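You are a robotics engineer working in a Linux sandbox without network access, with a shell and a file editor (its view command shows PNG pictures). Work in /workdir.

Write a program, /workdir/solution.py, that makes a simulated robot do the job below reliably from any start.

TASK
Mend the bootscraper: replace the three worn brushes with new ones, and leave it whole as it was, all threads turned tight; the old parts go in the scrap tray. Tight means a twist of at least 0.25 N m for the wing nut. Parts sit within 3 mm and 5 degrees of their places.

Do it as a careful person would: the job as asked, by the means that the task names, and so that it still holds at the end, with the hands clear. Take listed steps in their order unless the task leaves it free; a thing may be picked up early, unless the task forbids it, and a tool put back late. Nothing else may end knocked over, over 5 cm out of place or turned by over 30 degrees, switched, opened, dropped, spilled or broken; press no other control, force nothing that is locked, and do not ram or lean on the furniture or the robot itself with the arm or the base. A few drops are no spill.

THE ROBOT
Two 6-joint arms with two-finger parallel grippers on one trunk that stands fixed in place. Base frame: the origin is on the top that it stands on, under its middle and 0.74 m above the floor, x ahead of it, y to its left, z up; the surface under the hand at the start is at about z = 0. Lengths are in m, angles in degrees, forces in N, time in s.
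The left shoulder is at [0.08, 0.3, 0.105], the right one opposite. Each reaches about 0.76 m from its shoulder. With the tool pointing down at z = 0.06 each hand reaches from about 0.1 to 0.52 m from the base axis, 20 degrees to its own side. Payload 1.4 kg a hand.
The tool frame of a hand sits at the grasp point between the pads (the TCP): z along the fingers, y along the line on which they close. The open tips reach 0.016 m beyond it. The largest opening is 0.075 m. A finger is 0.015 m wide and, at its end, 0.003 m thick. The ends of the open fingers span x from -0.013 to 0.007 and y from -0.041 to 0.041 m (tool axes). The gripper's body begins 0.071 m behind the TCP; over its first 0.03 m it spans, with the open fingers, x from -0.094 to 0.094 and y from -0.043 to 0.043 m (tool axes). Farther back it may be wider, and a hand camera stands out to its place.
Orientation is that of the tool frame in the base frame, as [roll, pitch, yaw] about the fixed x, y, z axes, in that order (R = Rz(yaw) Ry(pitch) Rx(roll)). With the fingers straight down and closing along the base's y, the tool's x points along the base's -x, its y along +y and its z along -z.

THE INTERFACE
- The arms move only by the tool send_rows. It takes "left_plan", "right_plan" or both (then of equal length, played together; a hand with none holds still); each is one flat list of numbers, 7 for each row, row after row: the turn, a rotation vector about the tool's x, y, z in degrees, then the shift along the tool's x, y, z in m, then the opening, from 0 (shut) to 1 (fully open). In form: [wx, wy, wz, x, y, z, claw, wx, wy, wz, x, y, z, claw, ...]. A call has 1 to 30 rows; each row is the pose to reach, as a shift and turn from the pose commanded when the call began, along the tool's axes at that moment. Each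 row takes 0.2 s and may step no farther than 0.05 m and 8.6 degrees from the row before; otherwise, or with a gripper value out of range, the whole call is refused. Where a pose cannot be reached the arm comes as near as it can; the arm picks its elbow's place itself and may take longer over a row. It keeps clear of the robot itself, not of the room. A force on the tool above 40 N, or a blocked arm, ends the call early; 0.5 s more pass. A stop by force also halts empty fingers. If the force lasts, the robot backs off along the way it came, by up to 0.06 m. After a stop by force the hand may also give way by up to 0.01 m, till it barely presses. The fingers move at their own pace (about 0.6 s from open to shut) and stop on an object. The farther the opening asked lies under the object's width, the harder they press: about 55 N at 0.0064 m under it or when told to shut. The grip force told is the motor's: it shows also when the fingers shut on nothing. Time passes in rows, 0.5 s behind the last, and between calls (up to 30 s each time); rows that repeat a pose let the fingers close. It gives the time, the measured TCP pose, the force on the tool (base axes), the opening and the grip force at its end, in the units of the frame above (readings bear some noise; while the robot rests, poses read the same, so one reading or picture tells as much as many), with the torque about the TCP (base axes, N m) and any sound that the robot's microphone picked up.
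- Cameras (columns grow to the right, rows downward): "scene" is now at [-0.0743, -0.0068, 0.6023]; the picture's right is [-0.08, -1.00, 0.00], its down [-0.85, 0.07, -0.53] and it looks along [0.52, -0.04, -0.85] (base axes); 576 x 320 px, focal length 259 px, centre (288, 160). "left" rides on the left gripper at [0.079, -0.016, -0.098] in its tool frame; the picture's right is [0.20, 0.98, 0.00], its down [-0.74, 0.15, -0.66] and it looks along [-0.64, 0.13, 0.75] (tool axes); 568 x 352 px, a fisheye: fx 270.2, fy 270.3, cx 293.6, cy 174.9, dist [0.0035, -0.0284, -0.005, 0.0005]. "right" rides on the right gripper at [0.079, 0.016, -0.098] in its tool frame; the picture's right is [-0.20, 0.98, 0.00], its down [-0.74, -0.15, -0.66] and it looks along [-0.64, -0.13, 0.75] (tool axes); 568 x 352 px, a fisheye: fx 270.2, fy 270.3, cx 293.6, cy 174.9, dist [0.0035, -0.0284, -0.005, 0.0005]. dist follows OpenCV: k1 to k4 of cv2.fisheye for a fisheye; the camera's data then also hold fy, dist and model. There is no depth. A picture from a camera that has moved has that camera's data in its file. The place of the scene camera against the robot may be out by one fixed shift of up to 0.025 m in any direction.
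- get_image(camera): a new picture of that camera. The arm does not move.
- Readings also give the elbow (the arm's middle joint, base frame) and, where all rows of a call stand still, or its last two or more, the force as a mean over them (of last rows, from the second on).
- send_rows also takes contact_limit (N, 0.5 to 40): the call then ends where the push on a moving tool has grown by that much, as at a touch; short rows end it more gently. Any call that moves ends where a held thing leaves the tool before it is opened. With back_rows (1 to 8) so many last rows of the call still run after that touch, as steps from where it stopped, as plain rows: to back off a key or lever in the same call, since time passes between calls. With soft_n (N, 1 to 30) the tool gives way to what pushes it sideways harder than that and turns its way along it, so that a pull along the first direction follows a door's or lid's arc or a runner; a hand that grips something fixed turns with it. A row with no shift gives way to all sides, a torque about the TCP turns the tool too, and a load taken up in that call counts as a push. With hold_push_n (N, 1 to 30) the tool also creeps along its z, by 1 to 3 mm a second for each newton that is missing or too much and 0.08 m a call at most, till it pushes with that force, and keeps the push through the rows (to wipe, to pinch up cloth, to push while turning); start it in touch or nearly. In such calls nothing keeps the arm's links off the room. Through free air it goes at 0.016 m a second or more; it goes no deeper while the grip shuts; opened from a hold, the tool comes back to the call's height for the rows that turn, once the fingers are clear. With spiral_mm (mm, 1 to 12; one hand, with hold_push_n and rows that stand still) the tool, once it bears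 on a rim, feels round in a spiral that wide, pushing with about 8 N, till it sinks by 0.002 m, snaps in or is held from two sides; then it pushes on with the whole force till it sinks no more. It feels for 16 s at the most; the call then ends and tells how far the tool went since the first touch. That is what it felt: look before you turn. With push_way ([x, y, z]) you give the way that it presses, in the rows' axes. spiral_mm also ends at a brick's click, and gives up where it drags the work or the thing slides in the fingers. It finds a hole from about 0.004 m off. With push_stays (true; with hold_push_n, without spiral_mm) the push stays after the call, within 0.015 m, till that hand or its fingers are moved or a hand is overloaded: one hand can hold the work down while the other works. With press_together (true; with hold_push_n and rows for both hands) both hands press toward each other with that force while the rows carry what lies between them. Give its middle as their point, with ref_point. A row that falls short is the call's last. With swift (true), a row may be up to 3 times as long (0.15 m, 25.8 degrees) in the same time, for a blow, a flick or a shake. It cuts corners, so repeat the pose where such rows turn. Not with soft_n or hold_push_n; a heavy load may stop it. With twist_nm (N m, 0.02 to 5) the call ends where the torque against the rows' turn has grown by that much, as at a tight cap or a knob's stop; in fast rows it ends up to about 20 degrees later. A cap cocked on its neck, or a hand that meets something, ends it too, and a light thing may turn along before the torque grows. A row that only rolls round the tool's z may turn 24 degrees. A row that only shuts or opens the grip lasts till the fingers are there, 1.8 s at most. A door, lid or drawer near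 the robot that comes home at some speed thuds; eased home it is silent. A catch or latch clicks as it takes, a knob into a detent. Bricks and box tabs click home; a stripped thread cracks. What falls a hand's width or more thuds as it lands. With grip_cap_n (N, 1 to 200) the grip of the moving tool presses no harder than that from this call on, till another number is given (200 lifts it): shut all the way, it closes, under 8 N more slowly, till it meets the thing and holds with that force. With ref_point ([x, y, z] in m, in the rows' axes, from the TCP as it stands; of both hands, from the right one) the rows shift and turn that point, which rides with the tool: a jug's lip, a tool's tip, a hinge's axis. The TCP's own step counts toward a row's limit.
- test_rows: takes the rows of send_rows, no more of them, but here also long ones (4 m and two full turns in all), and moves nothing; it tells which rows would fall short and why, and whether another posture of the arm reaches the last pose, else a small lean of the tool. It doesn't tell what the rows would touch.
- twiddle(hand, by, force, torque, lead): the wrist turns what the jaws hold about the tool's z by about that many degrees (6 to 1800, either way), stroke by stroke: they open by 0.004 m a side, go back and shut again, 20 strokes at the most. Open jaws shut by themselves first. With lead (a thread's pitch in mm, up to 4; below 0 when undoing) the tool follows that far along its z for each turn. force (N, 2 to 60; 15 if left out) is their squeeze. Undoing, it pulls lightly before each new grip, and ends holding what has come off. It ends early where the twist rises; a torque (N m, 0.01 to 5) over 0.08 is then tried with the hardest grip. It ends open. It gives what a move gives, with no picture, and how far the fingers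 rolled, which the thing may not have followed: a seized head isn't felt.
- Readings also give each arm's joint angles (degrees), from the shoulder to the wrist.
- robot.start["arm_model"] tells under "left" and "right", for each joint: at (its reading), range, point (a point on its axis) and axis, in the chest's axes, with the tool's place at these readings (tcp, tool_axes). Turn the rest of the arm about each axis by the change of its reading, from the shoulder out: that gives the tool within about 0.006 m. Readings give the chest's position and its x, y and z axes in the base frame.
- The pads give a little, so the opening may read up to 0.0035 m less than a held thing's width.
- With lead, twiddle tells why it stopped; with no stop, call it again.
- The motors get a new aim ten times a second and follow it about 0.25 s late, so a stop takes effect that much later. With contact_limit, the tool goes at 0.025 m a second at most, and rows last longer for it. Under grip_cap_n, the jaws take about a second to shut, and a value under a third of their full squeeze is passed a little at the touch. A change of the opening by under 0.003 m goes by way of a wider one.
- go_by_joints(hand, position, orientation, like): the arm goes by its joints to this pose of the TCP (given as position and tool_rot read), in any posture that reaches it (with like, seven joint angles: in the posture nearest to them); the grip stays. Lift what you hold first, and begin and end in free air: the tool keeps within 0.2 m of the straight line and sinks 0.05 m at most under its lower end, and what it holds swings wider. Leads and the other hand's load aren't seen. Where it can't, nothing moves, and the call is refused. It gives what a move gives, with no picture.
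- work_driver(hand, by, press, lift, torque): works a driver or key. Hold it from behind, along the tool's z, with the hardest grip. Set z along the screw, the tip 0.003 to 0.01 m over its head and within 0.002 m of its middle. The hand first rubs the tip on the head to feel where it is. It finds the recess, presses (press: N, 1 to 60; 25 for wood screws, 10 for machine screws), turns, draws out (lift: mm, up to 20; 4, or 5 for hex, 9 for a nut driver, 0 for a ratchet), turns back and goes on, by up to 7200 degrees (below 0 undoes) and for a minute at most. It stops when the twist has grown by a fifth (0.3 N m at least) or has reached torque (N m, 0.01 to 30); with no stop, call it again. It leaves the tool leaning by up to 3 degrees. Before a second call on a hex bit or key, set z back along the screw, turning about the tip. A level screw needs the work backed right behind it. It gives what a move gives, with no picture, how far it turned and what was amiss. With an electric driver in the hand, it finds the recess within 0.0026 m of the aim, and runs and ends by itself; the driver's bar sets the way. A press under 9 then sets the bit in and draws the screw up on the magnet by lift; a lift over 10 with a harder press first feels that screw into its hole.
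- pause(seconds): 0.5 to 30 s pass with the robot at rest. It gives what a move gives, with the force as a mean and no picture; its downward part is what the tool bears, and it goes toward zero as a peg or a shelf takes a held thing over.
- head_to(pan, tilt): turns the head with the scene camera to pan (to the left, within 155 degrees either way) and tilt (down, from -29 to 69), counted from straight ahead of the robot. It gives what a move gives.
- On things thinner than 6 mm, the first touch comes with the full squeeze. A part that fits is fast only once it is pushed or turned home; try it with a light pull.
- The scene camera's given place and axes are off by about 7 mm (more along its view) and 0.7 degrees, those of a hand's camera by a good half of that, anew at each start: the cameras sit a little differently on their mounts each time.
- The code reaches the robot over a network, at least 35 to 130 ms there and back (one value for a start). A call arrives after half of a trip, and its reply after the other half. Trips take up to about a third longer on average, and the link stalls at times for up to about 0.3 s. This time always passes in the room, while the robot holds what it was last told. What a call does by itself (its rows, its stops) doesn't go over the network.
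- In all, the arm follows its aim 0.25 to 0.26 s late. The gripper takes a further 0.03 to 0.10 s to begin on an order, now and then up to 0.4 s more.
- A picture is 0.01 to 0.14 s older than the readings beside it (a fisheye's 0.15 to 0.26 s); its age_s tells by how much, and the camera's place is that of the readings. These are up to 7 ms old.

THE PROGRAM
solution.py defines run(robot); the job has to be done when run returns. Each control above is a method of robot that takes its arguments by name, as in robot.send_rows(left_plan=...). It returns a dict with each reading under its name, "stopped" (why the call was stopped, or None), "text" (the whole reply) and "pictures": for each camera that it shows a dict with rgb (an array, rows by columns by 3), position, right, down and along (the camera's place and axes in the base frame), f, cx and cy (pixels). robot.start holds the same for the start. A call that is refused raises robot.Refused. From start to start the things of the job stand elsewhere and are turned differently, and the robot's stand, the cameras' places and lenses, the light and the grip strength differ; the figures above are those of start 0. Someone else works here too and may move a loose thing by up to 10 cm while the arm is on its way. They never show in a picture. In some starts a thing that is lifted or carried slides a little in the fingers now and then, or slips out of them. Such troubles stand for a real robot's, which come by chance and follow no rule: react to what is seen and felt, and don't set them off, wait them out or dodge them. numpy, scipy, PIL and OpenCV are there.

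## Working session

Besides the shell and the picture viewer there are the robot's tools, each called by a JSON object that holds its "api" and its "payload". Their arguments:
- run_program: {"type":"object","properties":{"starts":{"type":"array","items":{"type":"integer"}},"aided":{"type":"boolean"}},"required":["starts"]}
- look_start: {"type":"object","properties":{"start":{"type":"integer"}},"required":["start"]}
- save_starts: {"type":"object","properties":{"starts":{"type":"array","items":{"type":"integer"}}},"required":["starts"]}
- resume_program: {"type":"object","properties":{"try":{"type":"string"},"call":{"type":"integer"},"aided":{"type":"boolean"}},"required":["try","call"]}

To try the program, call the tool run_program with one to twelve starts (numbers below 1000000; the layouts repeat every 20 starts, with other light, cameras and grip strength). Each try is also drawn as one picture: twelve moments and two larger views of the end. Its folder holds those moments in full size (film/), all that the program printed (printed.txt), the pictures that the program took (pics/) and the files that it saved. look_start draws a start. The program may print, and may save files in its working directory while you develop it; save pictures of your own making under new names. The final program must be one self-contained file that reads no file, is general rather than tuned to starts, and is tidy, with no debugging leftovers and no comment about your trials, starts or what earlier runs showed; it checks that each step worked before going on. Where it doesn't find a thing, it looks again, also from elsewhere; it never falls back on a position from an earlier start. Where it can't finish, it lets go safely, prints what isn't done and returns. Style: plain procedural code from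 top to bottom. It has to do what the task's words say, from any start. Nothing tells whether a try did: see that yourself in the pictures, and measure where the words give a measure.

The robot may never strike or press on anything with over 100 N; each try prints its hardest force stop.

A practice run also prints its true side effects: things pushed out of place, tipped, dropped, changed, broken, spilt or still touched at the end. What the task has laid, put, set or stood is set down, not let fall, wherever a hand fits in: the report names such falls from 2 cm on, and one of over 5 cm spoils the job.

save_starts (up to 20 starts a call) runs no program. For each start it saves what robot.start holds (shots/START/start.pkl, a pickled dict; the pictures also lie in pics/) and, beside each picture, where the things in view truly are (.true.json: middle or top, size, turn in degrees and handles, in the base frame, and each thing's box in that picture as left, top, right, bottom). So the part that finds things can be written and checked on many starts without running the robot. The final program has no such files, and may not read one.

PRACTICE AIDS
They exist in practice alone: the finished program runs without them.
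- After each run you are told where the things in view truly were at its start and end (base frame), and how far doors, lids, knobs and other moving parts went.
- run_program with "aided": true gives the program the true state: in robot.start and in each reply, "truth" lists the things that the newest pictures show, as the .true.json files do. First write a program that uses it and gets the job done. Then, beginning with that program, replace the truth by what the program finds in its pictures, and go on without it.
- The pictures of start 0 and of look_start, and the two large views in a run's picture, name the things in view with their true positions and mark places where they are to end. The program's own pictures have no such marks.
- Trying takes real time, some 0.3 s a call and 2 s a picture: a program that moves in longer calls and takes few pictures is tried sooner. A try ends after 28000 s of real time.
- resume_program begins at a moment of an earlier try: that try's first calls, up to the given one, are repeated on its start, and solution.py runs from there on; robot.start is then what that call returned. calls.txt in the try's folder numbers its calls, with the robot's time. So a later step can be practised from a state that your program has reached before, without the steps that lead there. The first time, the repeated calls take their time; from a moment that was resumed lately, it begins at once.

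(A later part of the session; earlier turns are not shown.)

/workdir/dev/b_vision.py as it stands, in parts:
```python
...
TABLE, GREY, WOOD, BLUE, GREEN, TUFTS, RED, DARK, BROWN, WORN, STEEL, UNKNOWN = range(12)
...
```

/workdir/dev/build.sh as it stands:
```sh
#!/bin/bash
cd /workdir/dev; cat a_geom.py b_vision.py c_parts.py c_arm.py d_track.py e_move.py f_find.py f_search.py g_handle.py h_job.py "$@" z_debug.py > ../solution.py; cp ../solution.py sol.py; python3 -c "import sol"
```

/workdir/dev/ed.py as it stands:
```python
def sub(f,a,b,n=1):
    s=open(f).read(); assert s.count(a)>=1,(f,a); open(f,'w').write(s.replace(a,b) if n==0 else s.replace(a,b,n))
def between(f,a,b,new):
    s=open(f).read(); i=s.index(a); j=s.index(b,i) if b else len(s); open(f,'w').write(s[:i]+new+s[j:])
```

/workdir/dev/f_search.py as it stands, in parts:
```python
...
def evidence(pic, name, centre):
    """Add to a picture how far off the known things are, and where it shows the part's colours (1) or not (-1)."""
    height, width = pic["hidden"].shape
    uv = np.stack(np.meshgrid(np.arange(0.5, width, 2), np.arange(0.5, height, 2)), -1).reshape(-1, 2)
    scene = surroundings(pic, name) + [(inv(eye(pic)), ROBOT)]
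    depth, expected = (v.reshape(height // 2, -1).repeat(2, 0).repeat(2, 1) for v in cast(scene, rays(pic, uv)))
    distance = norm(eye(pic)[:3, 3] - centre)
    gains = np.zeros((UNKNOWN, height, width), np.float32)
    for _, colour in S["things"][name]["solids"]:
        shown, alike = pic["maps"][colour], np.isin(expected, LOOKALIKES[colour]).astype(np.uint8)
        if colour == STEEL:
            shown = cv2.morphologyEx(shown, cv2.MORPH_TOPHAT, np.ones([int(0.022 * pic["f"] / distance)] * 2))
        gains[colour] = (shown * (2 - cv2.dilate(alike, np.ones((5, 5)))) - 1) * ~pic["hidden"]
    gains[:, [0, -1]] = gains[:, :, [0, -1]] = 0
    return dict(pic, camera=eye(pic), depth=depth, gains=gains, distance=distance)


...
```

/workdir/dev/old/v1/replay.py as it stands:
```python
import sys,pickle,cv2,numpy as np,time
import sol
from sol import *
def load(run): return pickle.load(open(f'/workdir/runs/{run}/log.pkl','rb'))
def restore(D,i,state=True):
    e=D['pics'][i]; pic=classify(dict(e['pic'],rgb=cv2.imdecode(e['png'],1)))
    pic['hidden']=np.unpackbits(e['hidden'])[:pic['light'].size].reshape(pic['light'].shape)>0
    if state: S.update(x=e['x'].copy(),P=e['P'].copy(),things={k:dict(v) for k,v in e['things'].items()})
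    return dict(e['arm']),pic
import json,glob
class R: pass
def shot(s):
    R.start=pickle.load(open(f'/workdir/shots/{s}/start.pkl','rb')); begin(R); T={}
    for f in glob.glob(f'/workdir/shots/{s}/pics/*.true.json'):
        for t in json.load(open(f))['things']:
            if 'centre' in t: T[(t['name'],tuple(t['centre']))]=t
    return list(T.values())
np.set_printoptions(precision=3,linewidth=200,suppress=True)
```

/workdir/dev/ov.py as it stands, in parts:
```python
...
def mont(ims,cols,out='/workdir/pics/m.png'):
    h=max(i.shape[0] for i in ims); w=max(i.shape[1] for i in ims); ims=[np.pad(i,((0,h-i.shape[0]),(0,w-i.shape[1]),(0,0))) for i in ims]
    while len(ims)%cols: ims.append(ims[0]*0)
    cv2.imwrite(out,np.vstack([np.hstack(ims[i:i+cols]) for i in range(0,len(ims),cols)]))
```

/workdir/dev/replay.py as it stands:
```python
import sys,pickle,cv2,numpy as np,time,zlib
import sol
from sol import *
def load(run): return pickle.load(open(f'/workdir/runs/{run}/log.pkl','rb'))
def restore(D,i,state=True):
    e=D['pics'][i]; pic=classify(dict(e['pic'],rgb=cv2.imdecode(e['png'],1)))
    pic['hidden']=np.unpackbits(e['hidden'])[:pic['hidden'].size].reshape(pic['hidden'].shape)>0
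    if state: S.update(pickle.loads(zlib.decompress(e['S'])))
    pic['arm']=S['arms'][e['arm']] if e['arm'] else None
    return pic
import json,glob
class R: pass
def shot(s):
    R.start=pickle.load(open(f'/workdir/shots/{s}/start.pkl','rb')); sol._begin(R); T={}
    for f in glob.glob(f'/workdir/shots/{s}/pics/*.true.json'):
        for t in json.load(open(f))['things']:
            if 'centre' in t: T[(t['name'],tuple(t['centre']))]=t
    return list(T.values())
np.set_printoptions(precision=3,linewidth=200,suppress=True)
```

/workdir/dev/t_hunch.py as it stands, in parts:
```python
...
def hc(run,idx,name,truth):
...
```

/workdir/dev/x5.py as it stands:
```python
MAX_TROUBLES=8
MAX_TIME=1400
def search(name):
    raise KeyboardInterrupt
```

View /workdir/pics/m.png

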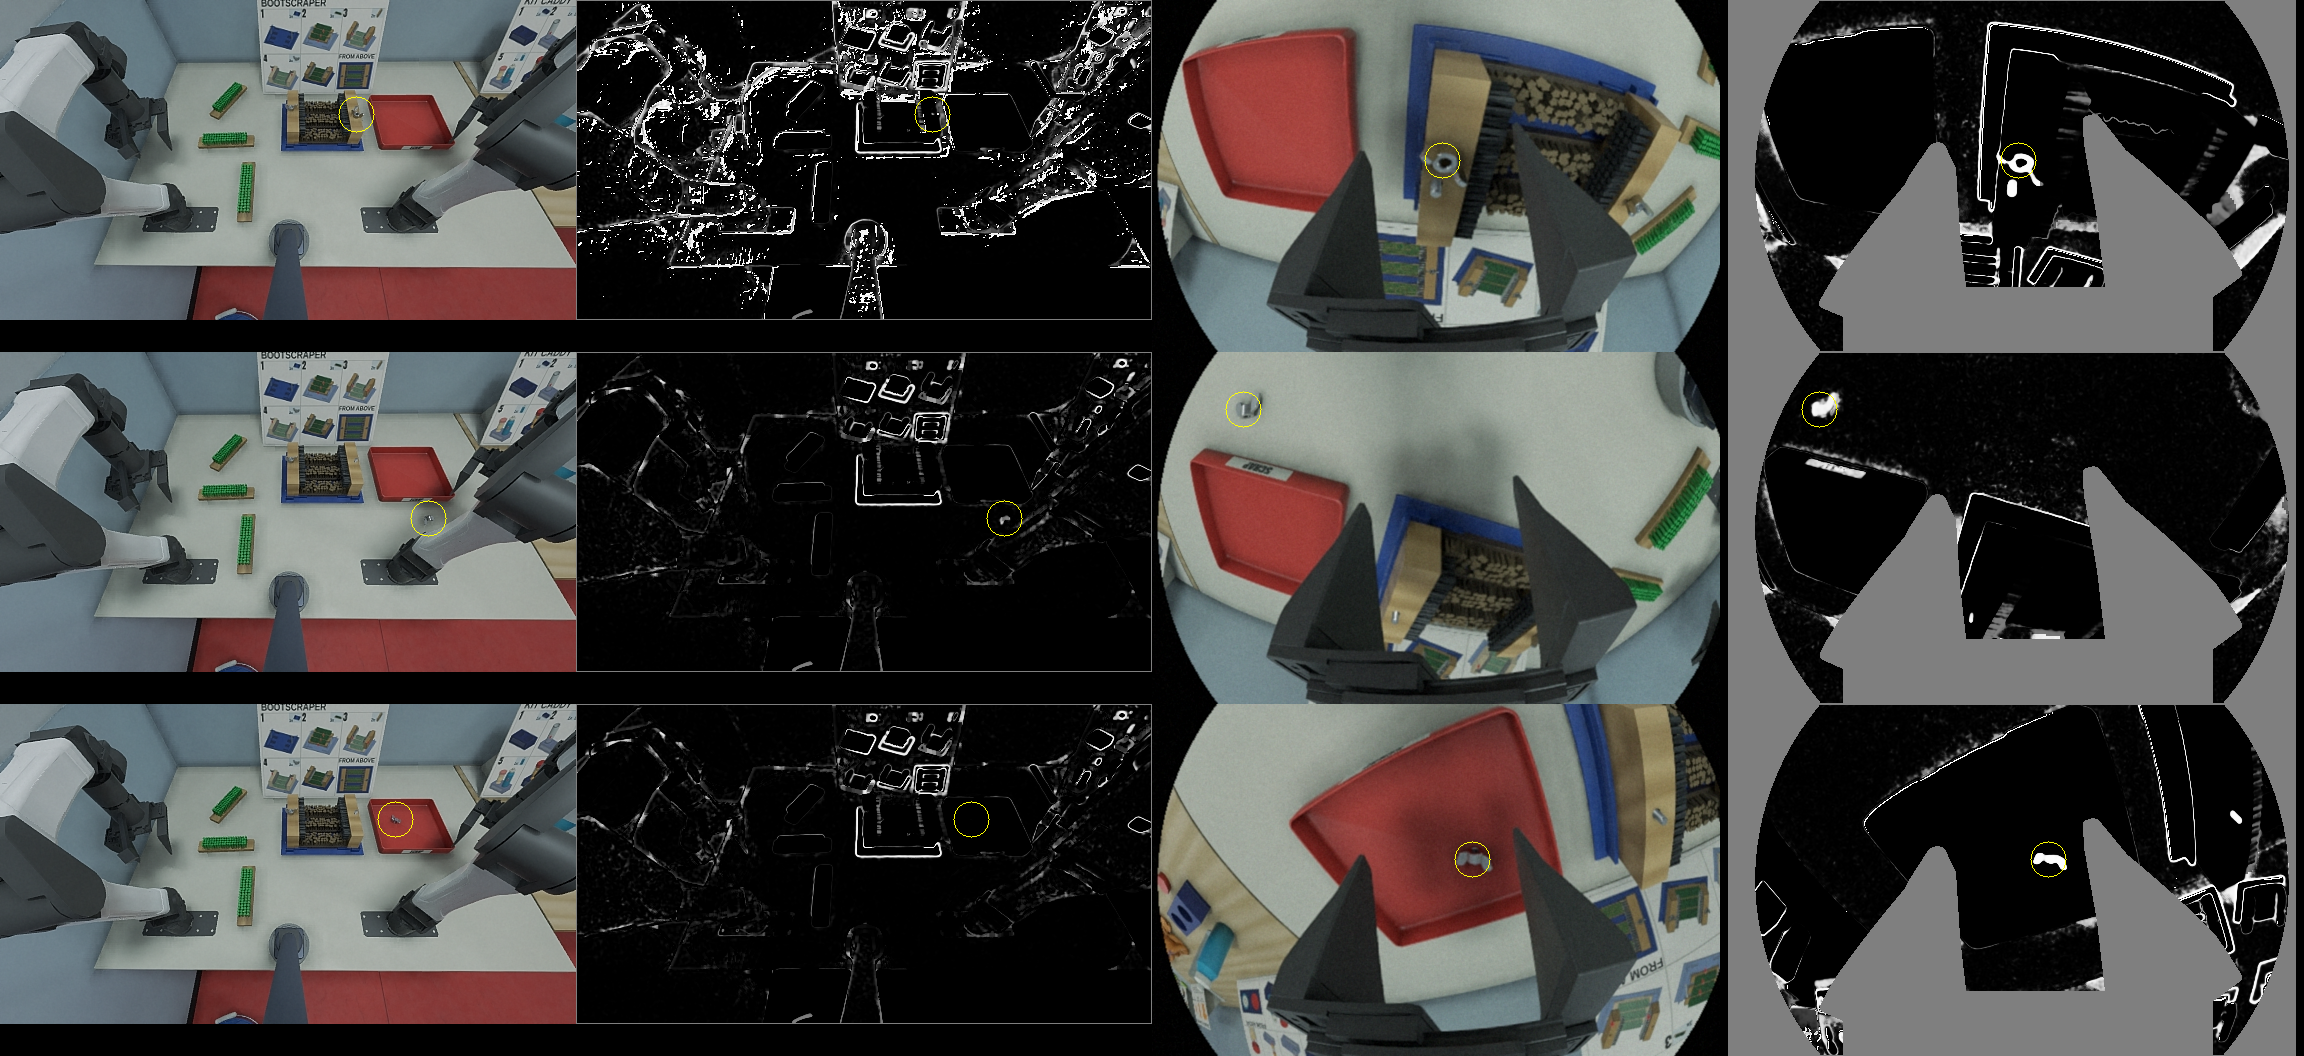

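```bash
cd /workdir/dev; python3 - <<'E'
from ed import *
sub('f_search.py','''            shown = cv2.morphologyEx(shown, cv2.MORPH_TOPHAT, np.ones([int(0.022 * pic["f"] / distance)] * 2))
''','''            shown = cv2.morphologyEx(shown, cv2.MORPH_TOPHAT, np.ones([int(0.022 * pic["f"] / distance)] * 2))
            shown *= 1 - cv2.dilate(pic["maps"][BLUE], np.ones((7, 7)))
''')
E
./build.sh x5.py; python3 t_hunch.py; cat > t_h2.py <<'E'
from t_hunch import *
ims=[]
for run,idxs,name,p in [('011_start35',[27,28,30],'worn brush 1',(.207,-.153,.025)),('011_start24',[27,28,30],'worn brush 1',(.323,.091,.034)),('011_start23',[23,24],'left side brush',(.386,.278,.054)),('011_start37',[88],'left side brush',(.137,-.002,.032))]:
    for i in idxs: ims+=hc(run,[i],name,np.array(p))
mont([cv2.resize(i,None,fx=.6,fy=.6) for i in ims],6)
E
python3 t_h2.py
```

```text
012_start40 [11] cpu 0.1 [('0.31', 234, [475.0, -4.0, 97.0]), ('0.08', 375, [58.0, 24.0, 11.0]), ('0.06', 580, [722.0, 244.0, 11.0])]
012_start40 [12] cpu 0.1 [('0.48', 348, [365.0, 143.0, 11.0]), ('0.43', 370, [445.0, 154.0, 11.0]), ('0.34', 212, [322.0, 4.0, 97.0])]
012_start40 [11, 12] cpu 0.2 [('0.35', 359, [357.0, 154.0, 11.0]), ('0.31', 234, [475.0, -4.0, 97.0]), ('0.11', 4, [359.0, -204.0, 97.0])]
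012_start40 [16] cpu 0.1 [('0.24', 499, [474.0, -1.0, 97.0]), ('0.11', 18, [209.0, -415.0, 11.0]), ('0.10', 335, [462.0, -662.0, 11.0])]
012_start40 [17] cpu 0.1 [('0.45', 3, [216.0, -428.0, 11.0]), ('0.45', 419, [465.0, -90.0, 57.0]), ('0.28', 82, [287.0, -384.0, 11.0])]
012_start40 [16, 17] cpu 0.2 [('0.37', 17, [210.0, -415.0, 11.0]), ('0.24', 499, [474.0, -1.0, 97.0]), ('0.13', 419, [465.0, -90.0, 57.0])]
012_start40 [21] cpu 0.1 [('0.30', 379, [475.0, -2.0, 97.0]), ('0.07', 316, [480.0, -689.0, 11.0]), ('0.06', 238, [411.0, -616.0, 11.0])]
012_start40 [22] cpu 0.1 [('0.38', 6, [422.0, -372.0, 15.0]), ('0.35', 174, [471.0, -211.0, 97.0]), ('0.11', 171, [379.0, -213.0, 97.0])]
012_start40 [21, 22] cpu 0.2 [('0.30', 379, [475.0, -2.0, 97.0]), ('0.12', 173, [469.0, -211.0, 97.0]), ('0.12', 6, [422.0, -372.0, 15.0])]
011_start35 [27] cpu 0.1 [('0.36', 466, [574.0, -442.0, 19.0]), ('0.20', 26, [216.0, -128.0, 19.0]), ('0.19', 388, [498.0, -410.0, 19.0])]
011_start35 [28] cpu 0.1 [('0.44', 514, [621.0, -458.0, 19.0]), ('0.38', 434, [545.0, -426.0, 19.0]), ('0.30', 80, [273.0, -106.0, 27.0])]
011_start35 [30] cpu 0.1 [('0.44', 494, [615.0, -432.0, 19.0]), ('0.44', 41, [181.0, -185.0, 19.0]), ('0.39', 39, [232.0, -122.0, 27.0])]
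011_start24 [27] cpu 0.0 [('0.55', 50, [322.0, 141.0, 27.0]), ('0.12', 32, [319.0, 59.0, 27.0]), ('0.10', 204, [411.0, -93.0, 19.0])]
011_start24 [28] cpu 0.1 [('0.57', 7, [326.0, 84.0, 27.0]), ('0.06', 226, [278.0, -131.0, 19.0]), ('0.06', 351, [281.0, -258.0, 19.0])]
011_start24 [30] cpu 0.1 [('0.54', 21, [319.0, 113.0, 27.0]), ('0.41', 61, [316.0, 30.0, 36.0]), ('0.04', 396, [-26.0, -96.0, 19.0])]
011_start23 [23] cpu 0.0 [('0.46', 91, [473.0, 307.0, 68.0]), ('0.41', 59, [329.0, 296.0, 54.0]), ('0.09', 22, [404.0, 264.0, 78.0])]
011_start23 [24] cpu 0.1 [('0.46', 104, [489.0, 291.0, 40.0]), ('0.30', 47, [340.0, 291.0, 54.0]), ('0.07', 53, [415.0, 323.0, 40.0])]
011_start37 [88] cpu 0.1 [('0.48', 61, [128.0, 59.0, 32.0]), ('0.32', 52, [112.0, -48.0, 32.0]), ('0.01', 44, [182.0, -5.0, 32.0])]
```

View /workdir/pics/m.png

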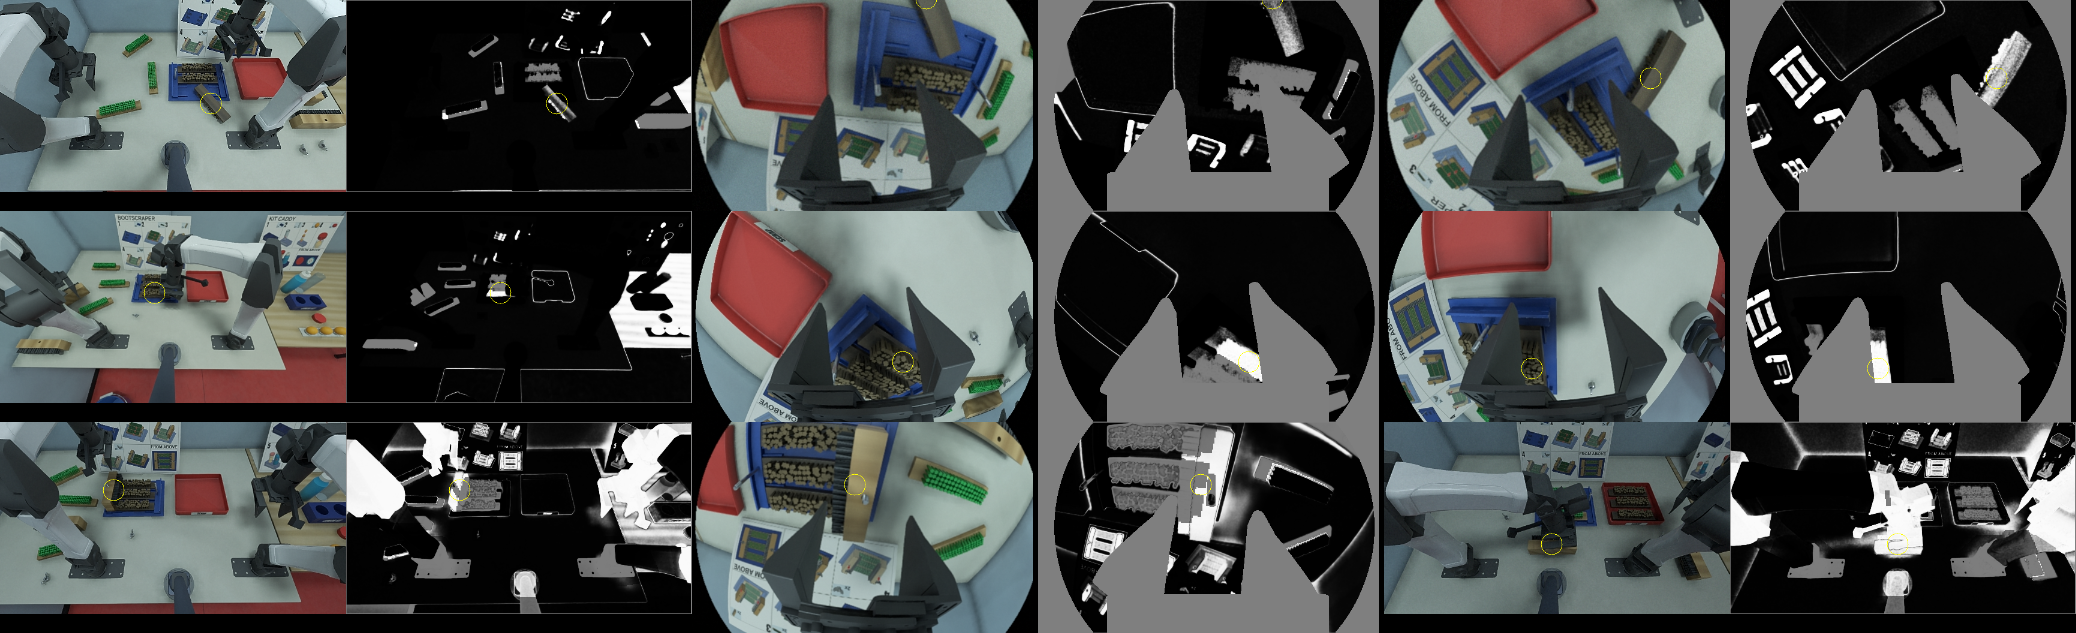

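```bash
cd /workdir/dev; mkdir -p old/v5; cp *.py old/v5/; cat mock.py
```

```text
"""Kinematic dry run of the planning on the saved layouts: mock.py seed start..."""
from replay import *
import sol
from scipy.spatial.transform import Rotation as Rot
class Mock:
    class Refused(Exception): pass
    def __init__(s,start): s.start=start; s.t=0; s.q={}; s.cmd={}; s.gap={}; s.tw=0; s.leaf=9; s.h={}
    def reply(s,stopped=None,**k):
        r=dict(stopped=stopped,time_s=s.t,**k)
        for n,a in S['arms'].items():
            q=s.q.get(n,a["motors"]); T=forward(a,q)[0]; g=s.gap.get(n,.075)
            r.update({n+'_position':T[:3,3],n+'_tool_rot':Rot.from_matrix(T[:3,:3]).as_euler('xyz',degrees=True),n+'_joint angles':np.insert(q,2,0),n+'_finger_gap':g,n+'_gripper_force':50*(a['opening']==0),n+'_ft_force':[0,0,0],n+'_moment':[0,0,.6]})
        return r
    def test_rows(s,**k): return dict(text='every row is in reach')
    def go_by_joints(s,**k): raise s.Refused()
    def pause(s,**k): s.t+=.5; return s.reply()
    def head_to(s,**k): s.t+=1; return s.reply()
    def send_rows(s,left_plan=None,right_plan=None,swift=False,**o):
        n='left' if left_plan else 'right'; a=S['arms'][n]; rows=np.array(left_plan or right_plan).reshape(-1,7); assert len(rows)<=30
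        C=s.cmd.get(n,a['read']); q=s.q.get(n,a["motors"]); last=C; aim=q; k=3 if swift else 1
        for r in rows:
            T=C@nudge(np.r_[r[3:6],rad(r[:3])]); d,g=apart(last,T); assert d<=.05*k and g<=8.6*k,(d,g); last=T
            aim,m=inverse(a,T,aim); assert m>0,('limit',aim); tgt=aim-strain(a,aim)-sag(a,aim); fr=FRICTION+DRAG*(reach(a,T)-.2); q=tgt-np.clip(tgt-q,-fr,fr); s.t+=.2
            pts=hand_points(s.gap.get(n,.075))
            if a['load']: pts=np.r_[pts,apply(a['load']['seat'],cloud(a['load']['boxes']))]
            E=a['chest']
            for ax,p,an in zip(a['axes'][:2],a['points'][:2],rad(q-a['at'])): E=E@pose(rot(ax*an),p-rot(ax*an)@p)
            s.elbow=min(getattr(s,'elbow',9),S['ends']['left']-apply(E,a['points'][2])[1])
            P=apply(tool(a,q=q),pts); L=s.L; x0=L['centre'][0]-L['size'][1]/2
            lf=np.max([(x0+.73*P[:,2]-P[:,0])*.81,np.abs(P[:,1]-L['centre'][1])-.21,P[:,2]-.265],0).min(); s.leaf=min(s.leaf,lf)
            cl=clearance([tool(a,q=q)],pts)[0] if sys._getframe(4).f_code.co_name=='travel' else 1
            if cl<.006: log('CLOSE',round(1000*cl),(1000*tool(a,q=q)[:3,3]).round())
            if a['load'] and sys._getframe(4).f_code.co_name=='travel': s.h.setdefault(a['load']['kind'],[]).append(P[:,2].min())
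            if lf<.02: log("LEAF",round(1000*lf),(1000*tool(a,q=q)[:3,3]).round())
        s.cmd[n]=last; s.q[n]=q; s.t+=.5; op=rows[-1,6]*.075
        if op==0:
            if a['load']: op=a['load']['width']
            else: op=min((t for t in S['things'].values() if 'width' in t),key=lambda t:norm(apply(place(t['name']),(0,t['middle'],t['height']))-tool(a,q=q)[:3,3]))['width']
        s.t+=abs(op-s.gap.get(n,.075))*6; s.gap[n]=op
        if 'twist_nm' in o:
            s.tw+=1
            if s.tw%3==0: s.cmd[n]=forward(a,q)[0]; return s.reply('twist')
        return s.reply()
def dry(st,seed,verbose=False):
    T=shot(st); m=Mock(R.start); m.L=[t for t in T if t['name']=='leaflet'][0]; rng=np.random.default_rng(seed*100+st)
    DBG.update(lines=[],moves=[],checks=[],step=0,calls=0,depth=0)
    def survey():
        by=[t for t in T if t['name']=='bootscraper base'][0]['centre'][1]; S['ends']=dict(left=by+.59,right=by-.59)
        for a in S['arms'].values():
            S['x'][a['index'][:6]]=np.clip(rng.normal(size=6),-2,2)*ARM_SD[:6]*(seed>0); go(a,shift(z=.05)@tool(a)); travel(a,down(.22,.3*a['side'],.16)); go(a,down(.2,.3*a['side'],.11,0,-15)); go_home(a)
        k=0
        for t in T:
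            P=shift(*t['centre'][:2])@turn(z=t['yaw'])
            if t['name']=='bootscraper base': enter('base',BASE); put('base',P@turn(z=90),.001,1)
            if t['name']=='scrap tray': enter('tray',TRAY); put('tray',P@turn(z=wrap(t['yaw'],90)-t['yaw']),.001,1)
            if t['name'].startswith('green'): k+=1; enter('new brush %d'%k,NEW_BRUSH); put('new brush %d'%k,P,.001,1)
        for k,seat in enumerate(SOLE_SEATS): enter('worn brush %d'%(k+1),WORN_BRUSH,'base',seat)
        for side in SIDE: enter(side+' side brush',SIDE_BRUSH,'base',SIDE_SEATS[side]); enter(side+' wing nut',NUT,'base',NUT_SEATS[side])
    sol.survey=survey; sol.photo=lambda a:None; sol.see=lambda *a:1.; sol.respot=lambda *a:True; sol.check_place=lambda *a:None; sol.check_seat=lambda *a:None; sol.dump=lambda:None; sol.check_load=lambda a:None
    t0=time.time(); sol.run(m); L=DBG['lines']
    sp=[-float(l.split()[6]) for l in L if l.startswith(' travel')]
    print('start',st,'t %.0f cpu %.0f'%(m.t,time.time()-t0),'leaf %.0f elbow %.0f'%(1000*m.leaf,1000*m.elbow),'lack',sorted(sp)[:3],'close',sorted(int(l.split()[1]) for l in L if l.startswith('CLOSE'))[:3],{k[:4]:(len(v),round(1000*np.mean(v)),round(1000*np.max(v))) for k,v in m.h.items()},'|',' '.join(l.split()[1][0]+l.split()[2][0]+':'+l.split()[4][0]+l.split()[-2]+('/'+l.split()[-1] if l.split()[-1]!='0' else '') for l in L if l.startswith('GRIP')),[l for l in L if l.startswith(('TROUBLE','NOT'))][:3],flush=True)
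    open('/tmp/mock_%d.txt'%st,'w').write('\n'.join(L))
    return draw(st,m.L)
def draw(st,L):
    im=np.full((320,520,3),235,np.uint8); px=lambda P:np.round(np.c_[260-400*P[:,1],300-400*P[:,0]]).astype(np.int32)
    def poly(T,b,c): cv2.polylines(im,[px(apply(T,[(b[0][0],b[0][1],0),(b[1][0],b[0][1],0),(b[1][0],b[1][1],0),(b[0][0],b[1][1],0)]))],True,c,1)
    for b in ROBOT+[box((0,.7),S['ends'].values(),(0,0),0)]: poly(np.eye(4),b,(0,0,0))
    poly(shift(*L['centre'][:2]),box((-.096,.096),(-.21,.21),(0,0),0),(150,150,150))
    for c in DBG['checks']+[(0,0,zlib.compress(state()))]:
        S.update(pickle.loads(zlib.decompress(c[2])))
        for n in hosted(None):
            for b in S['things'][n]['boxes'][:2]: poly(place(n),b,{'n':(0,160,0),'b':(200,0,0),'t':(0,0,200),'w':(0,100,160)}.get(n[0],(160,0,160)))
    for e,f in zip(DBG['moves'],DBG['moves'][1:]):
        if e['load'] and not f['load'] and e['tool'][2,3]<.022: cv2.circle(im,tuple(px(e['tool'][None,:3,3])[0]),3,(0,120,255),-1)
    cv2.putText(im,str(st),(4,16),0,.6,(0,0,0),2); return im
if __name__=='__main__':
    ims=[dry(int(st),int(sys.argv[1])) for st in sys.argv[2:]]
    while len(ims)%3: ims.append(ims[0]*0)
    cv2.imwrite('/workdir/pics/m.png',np.vstack([np.hstack(ims[i:i+3]) for i in range(0,len(ims),3)]))
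```

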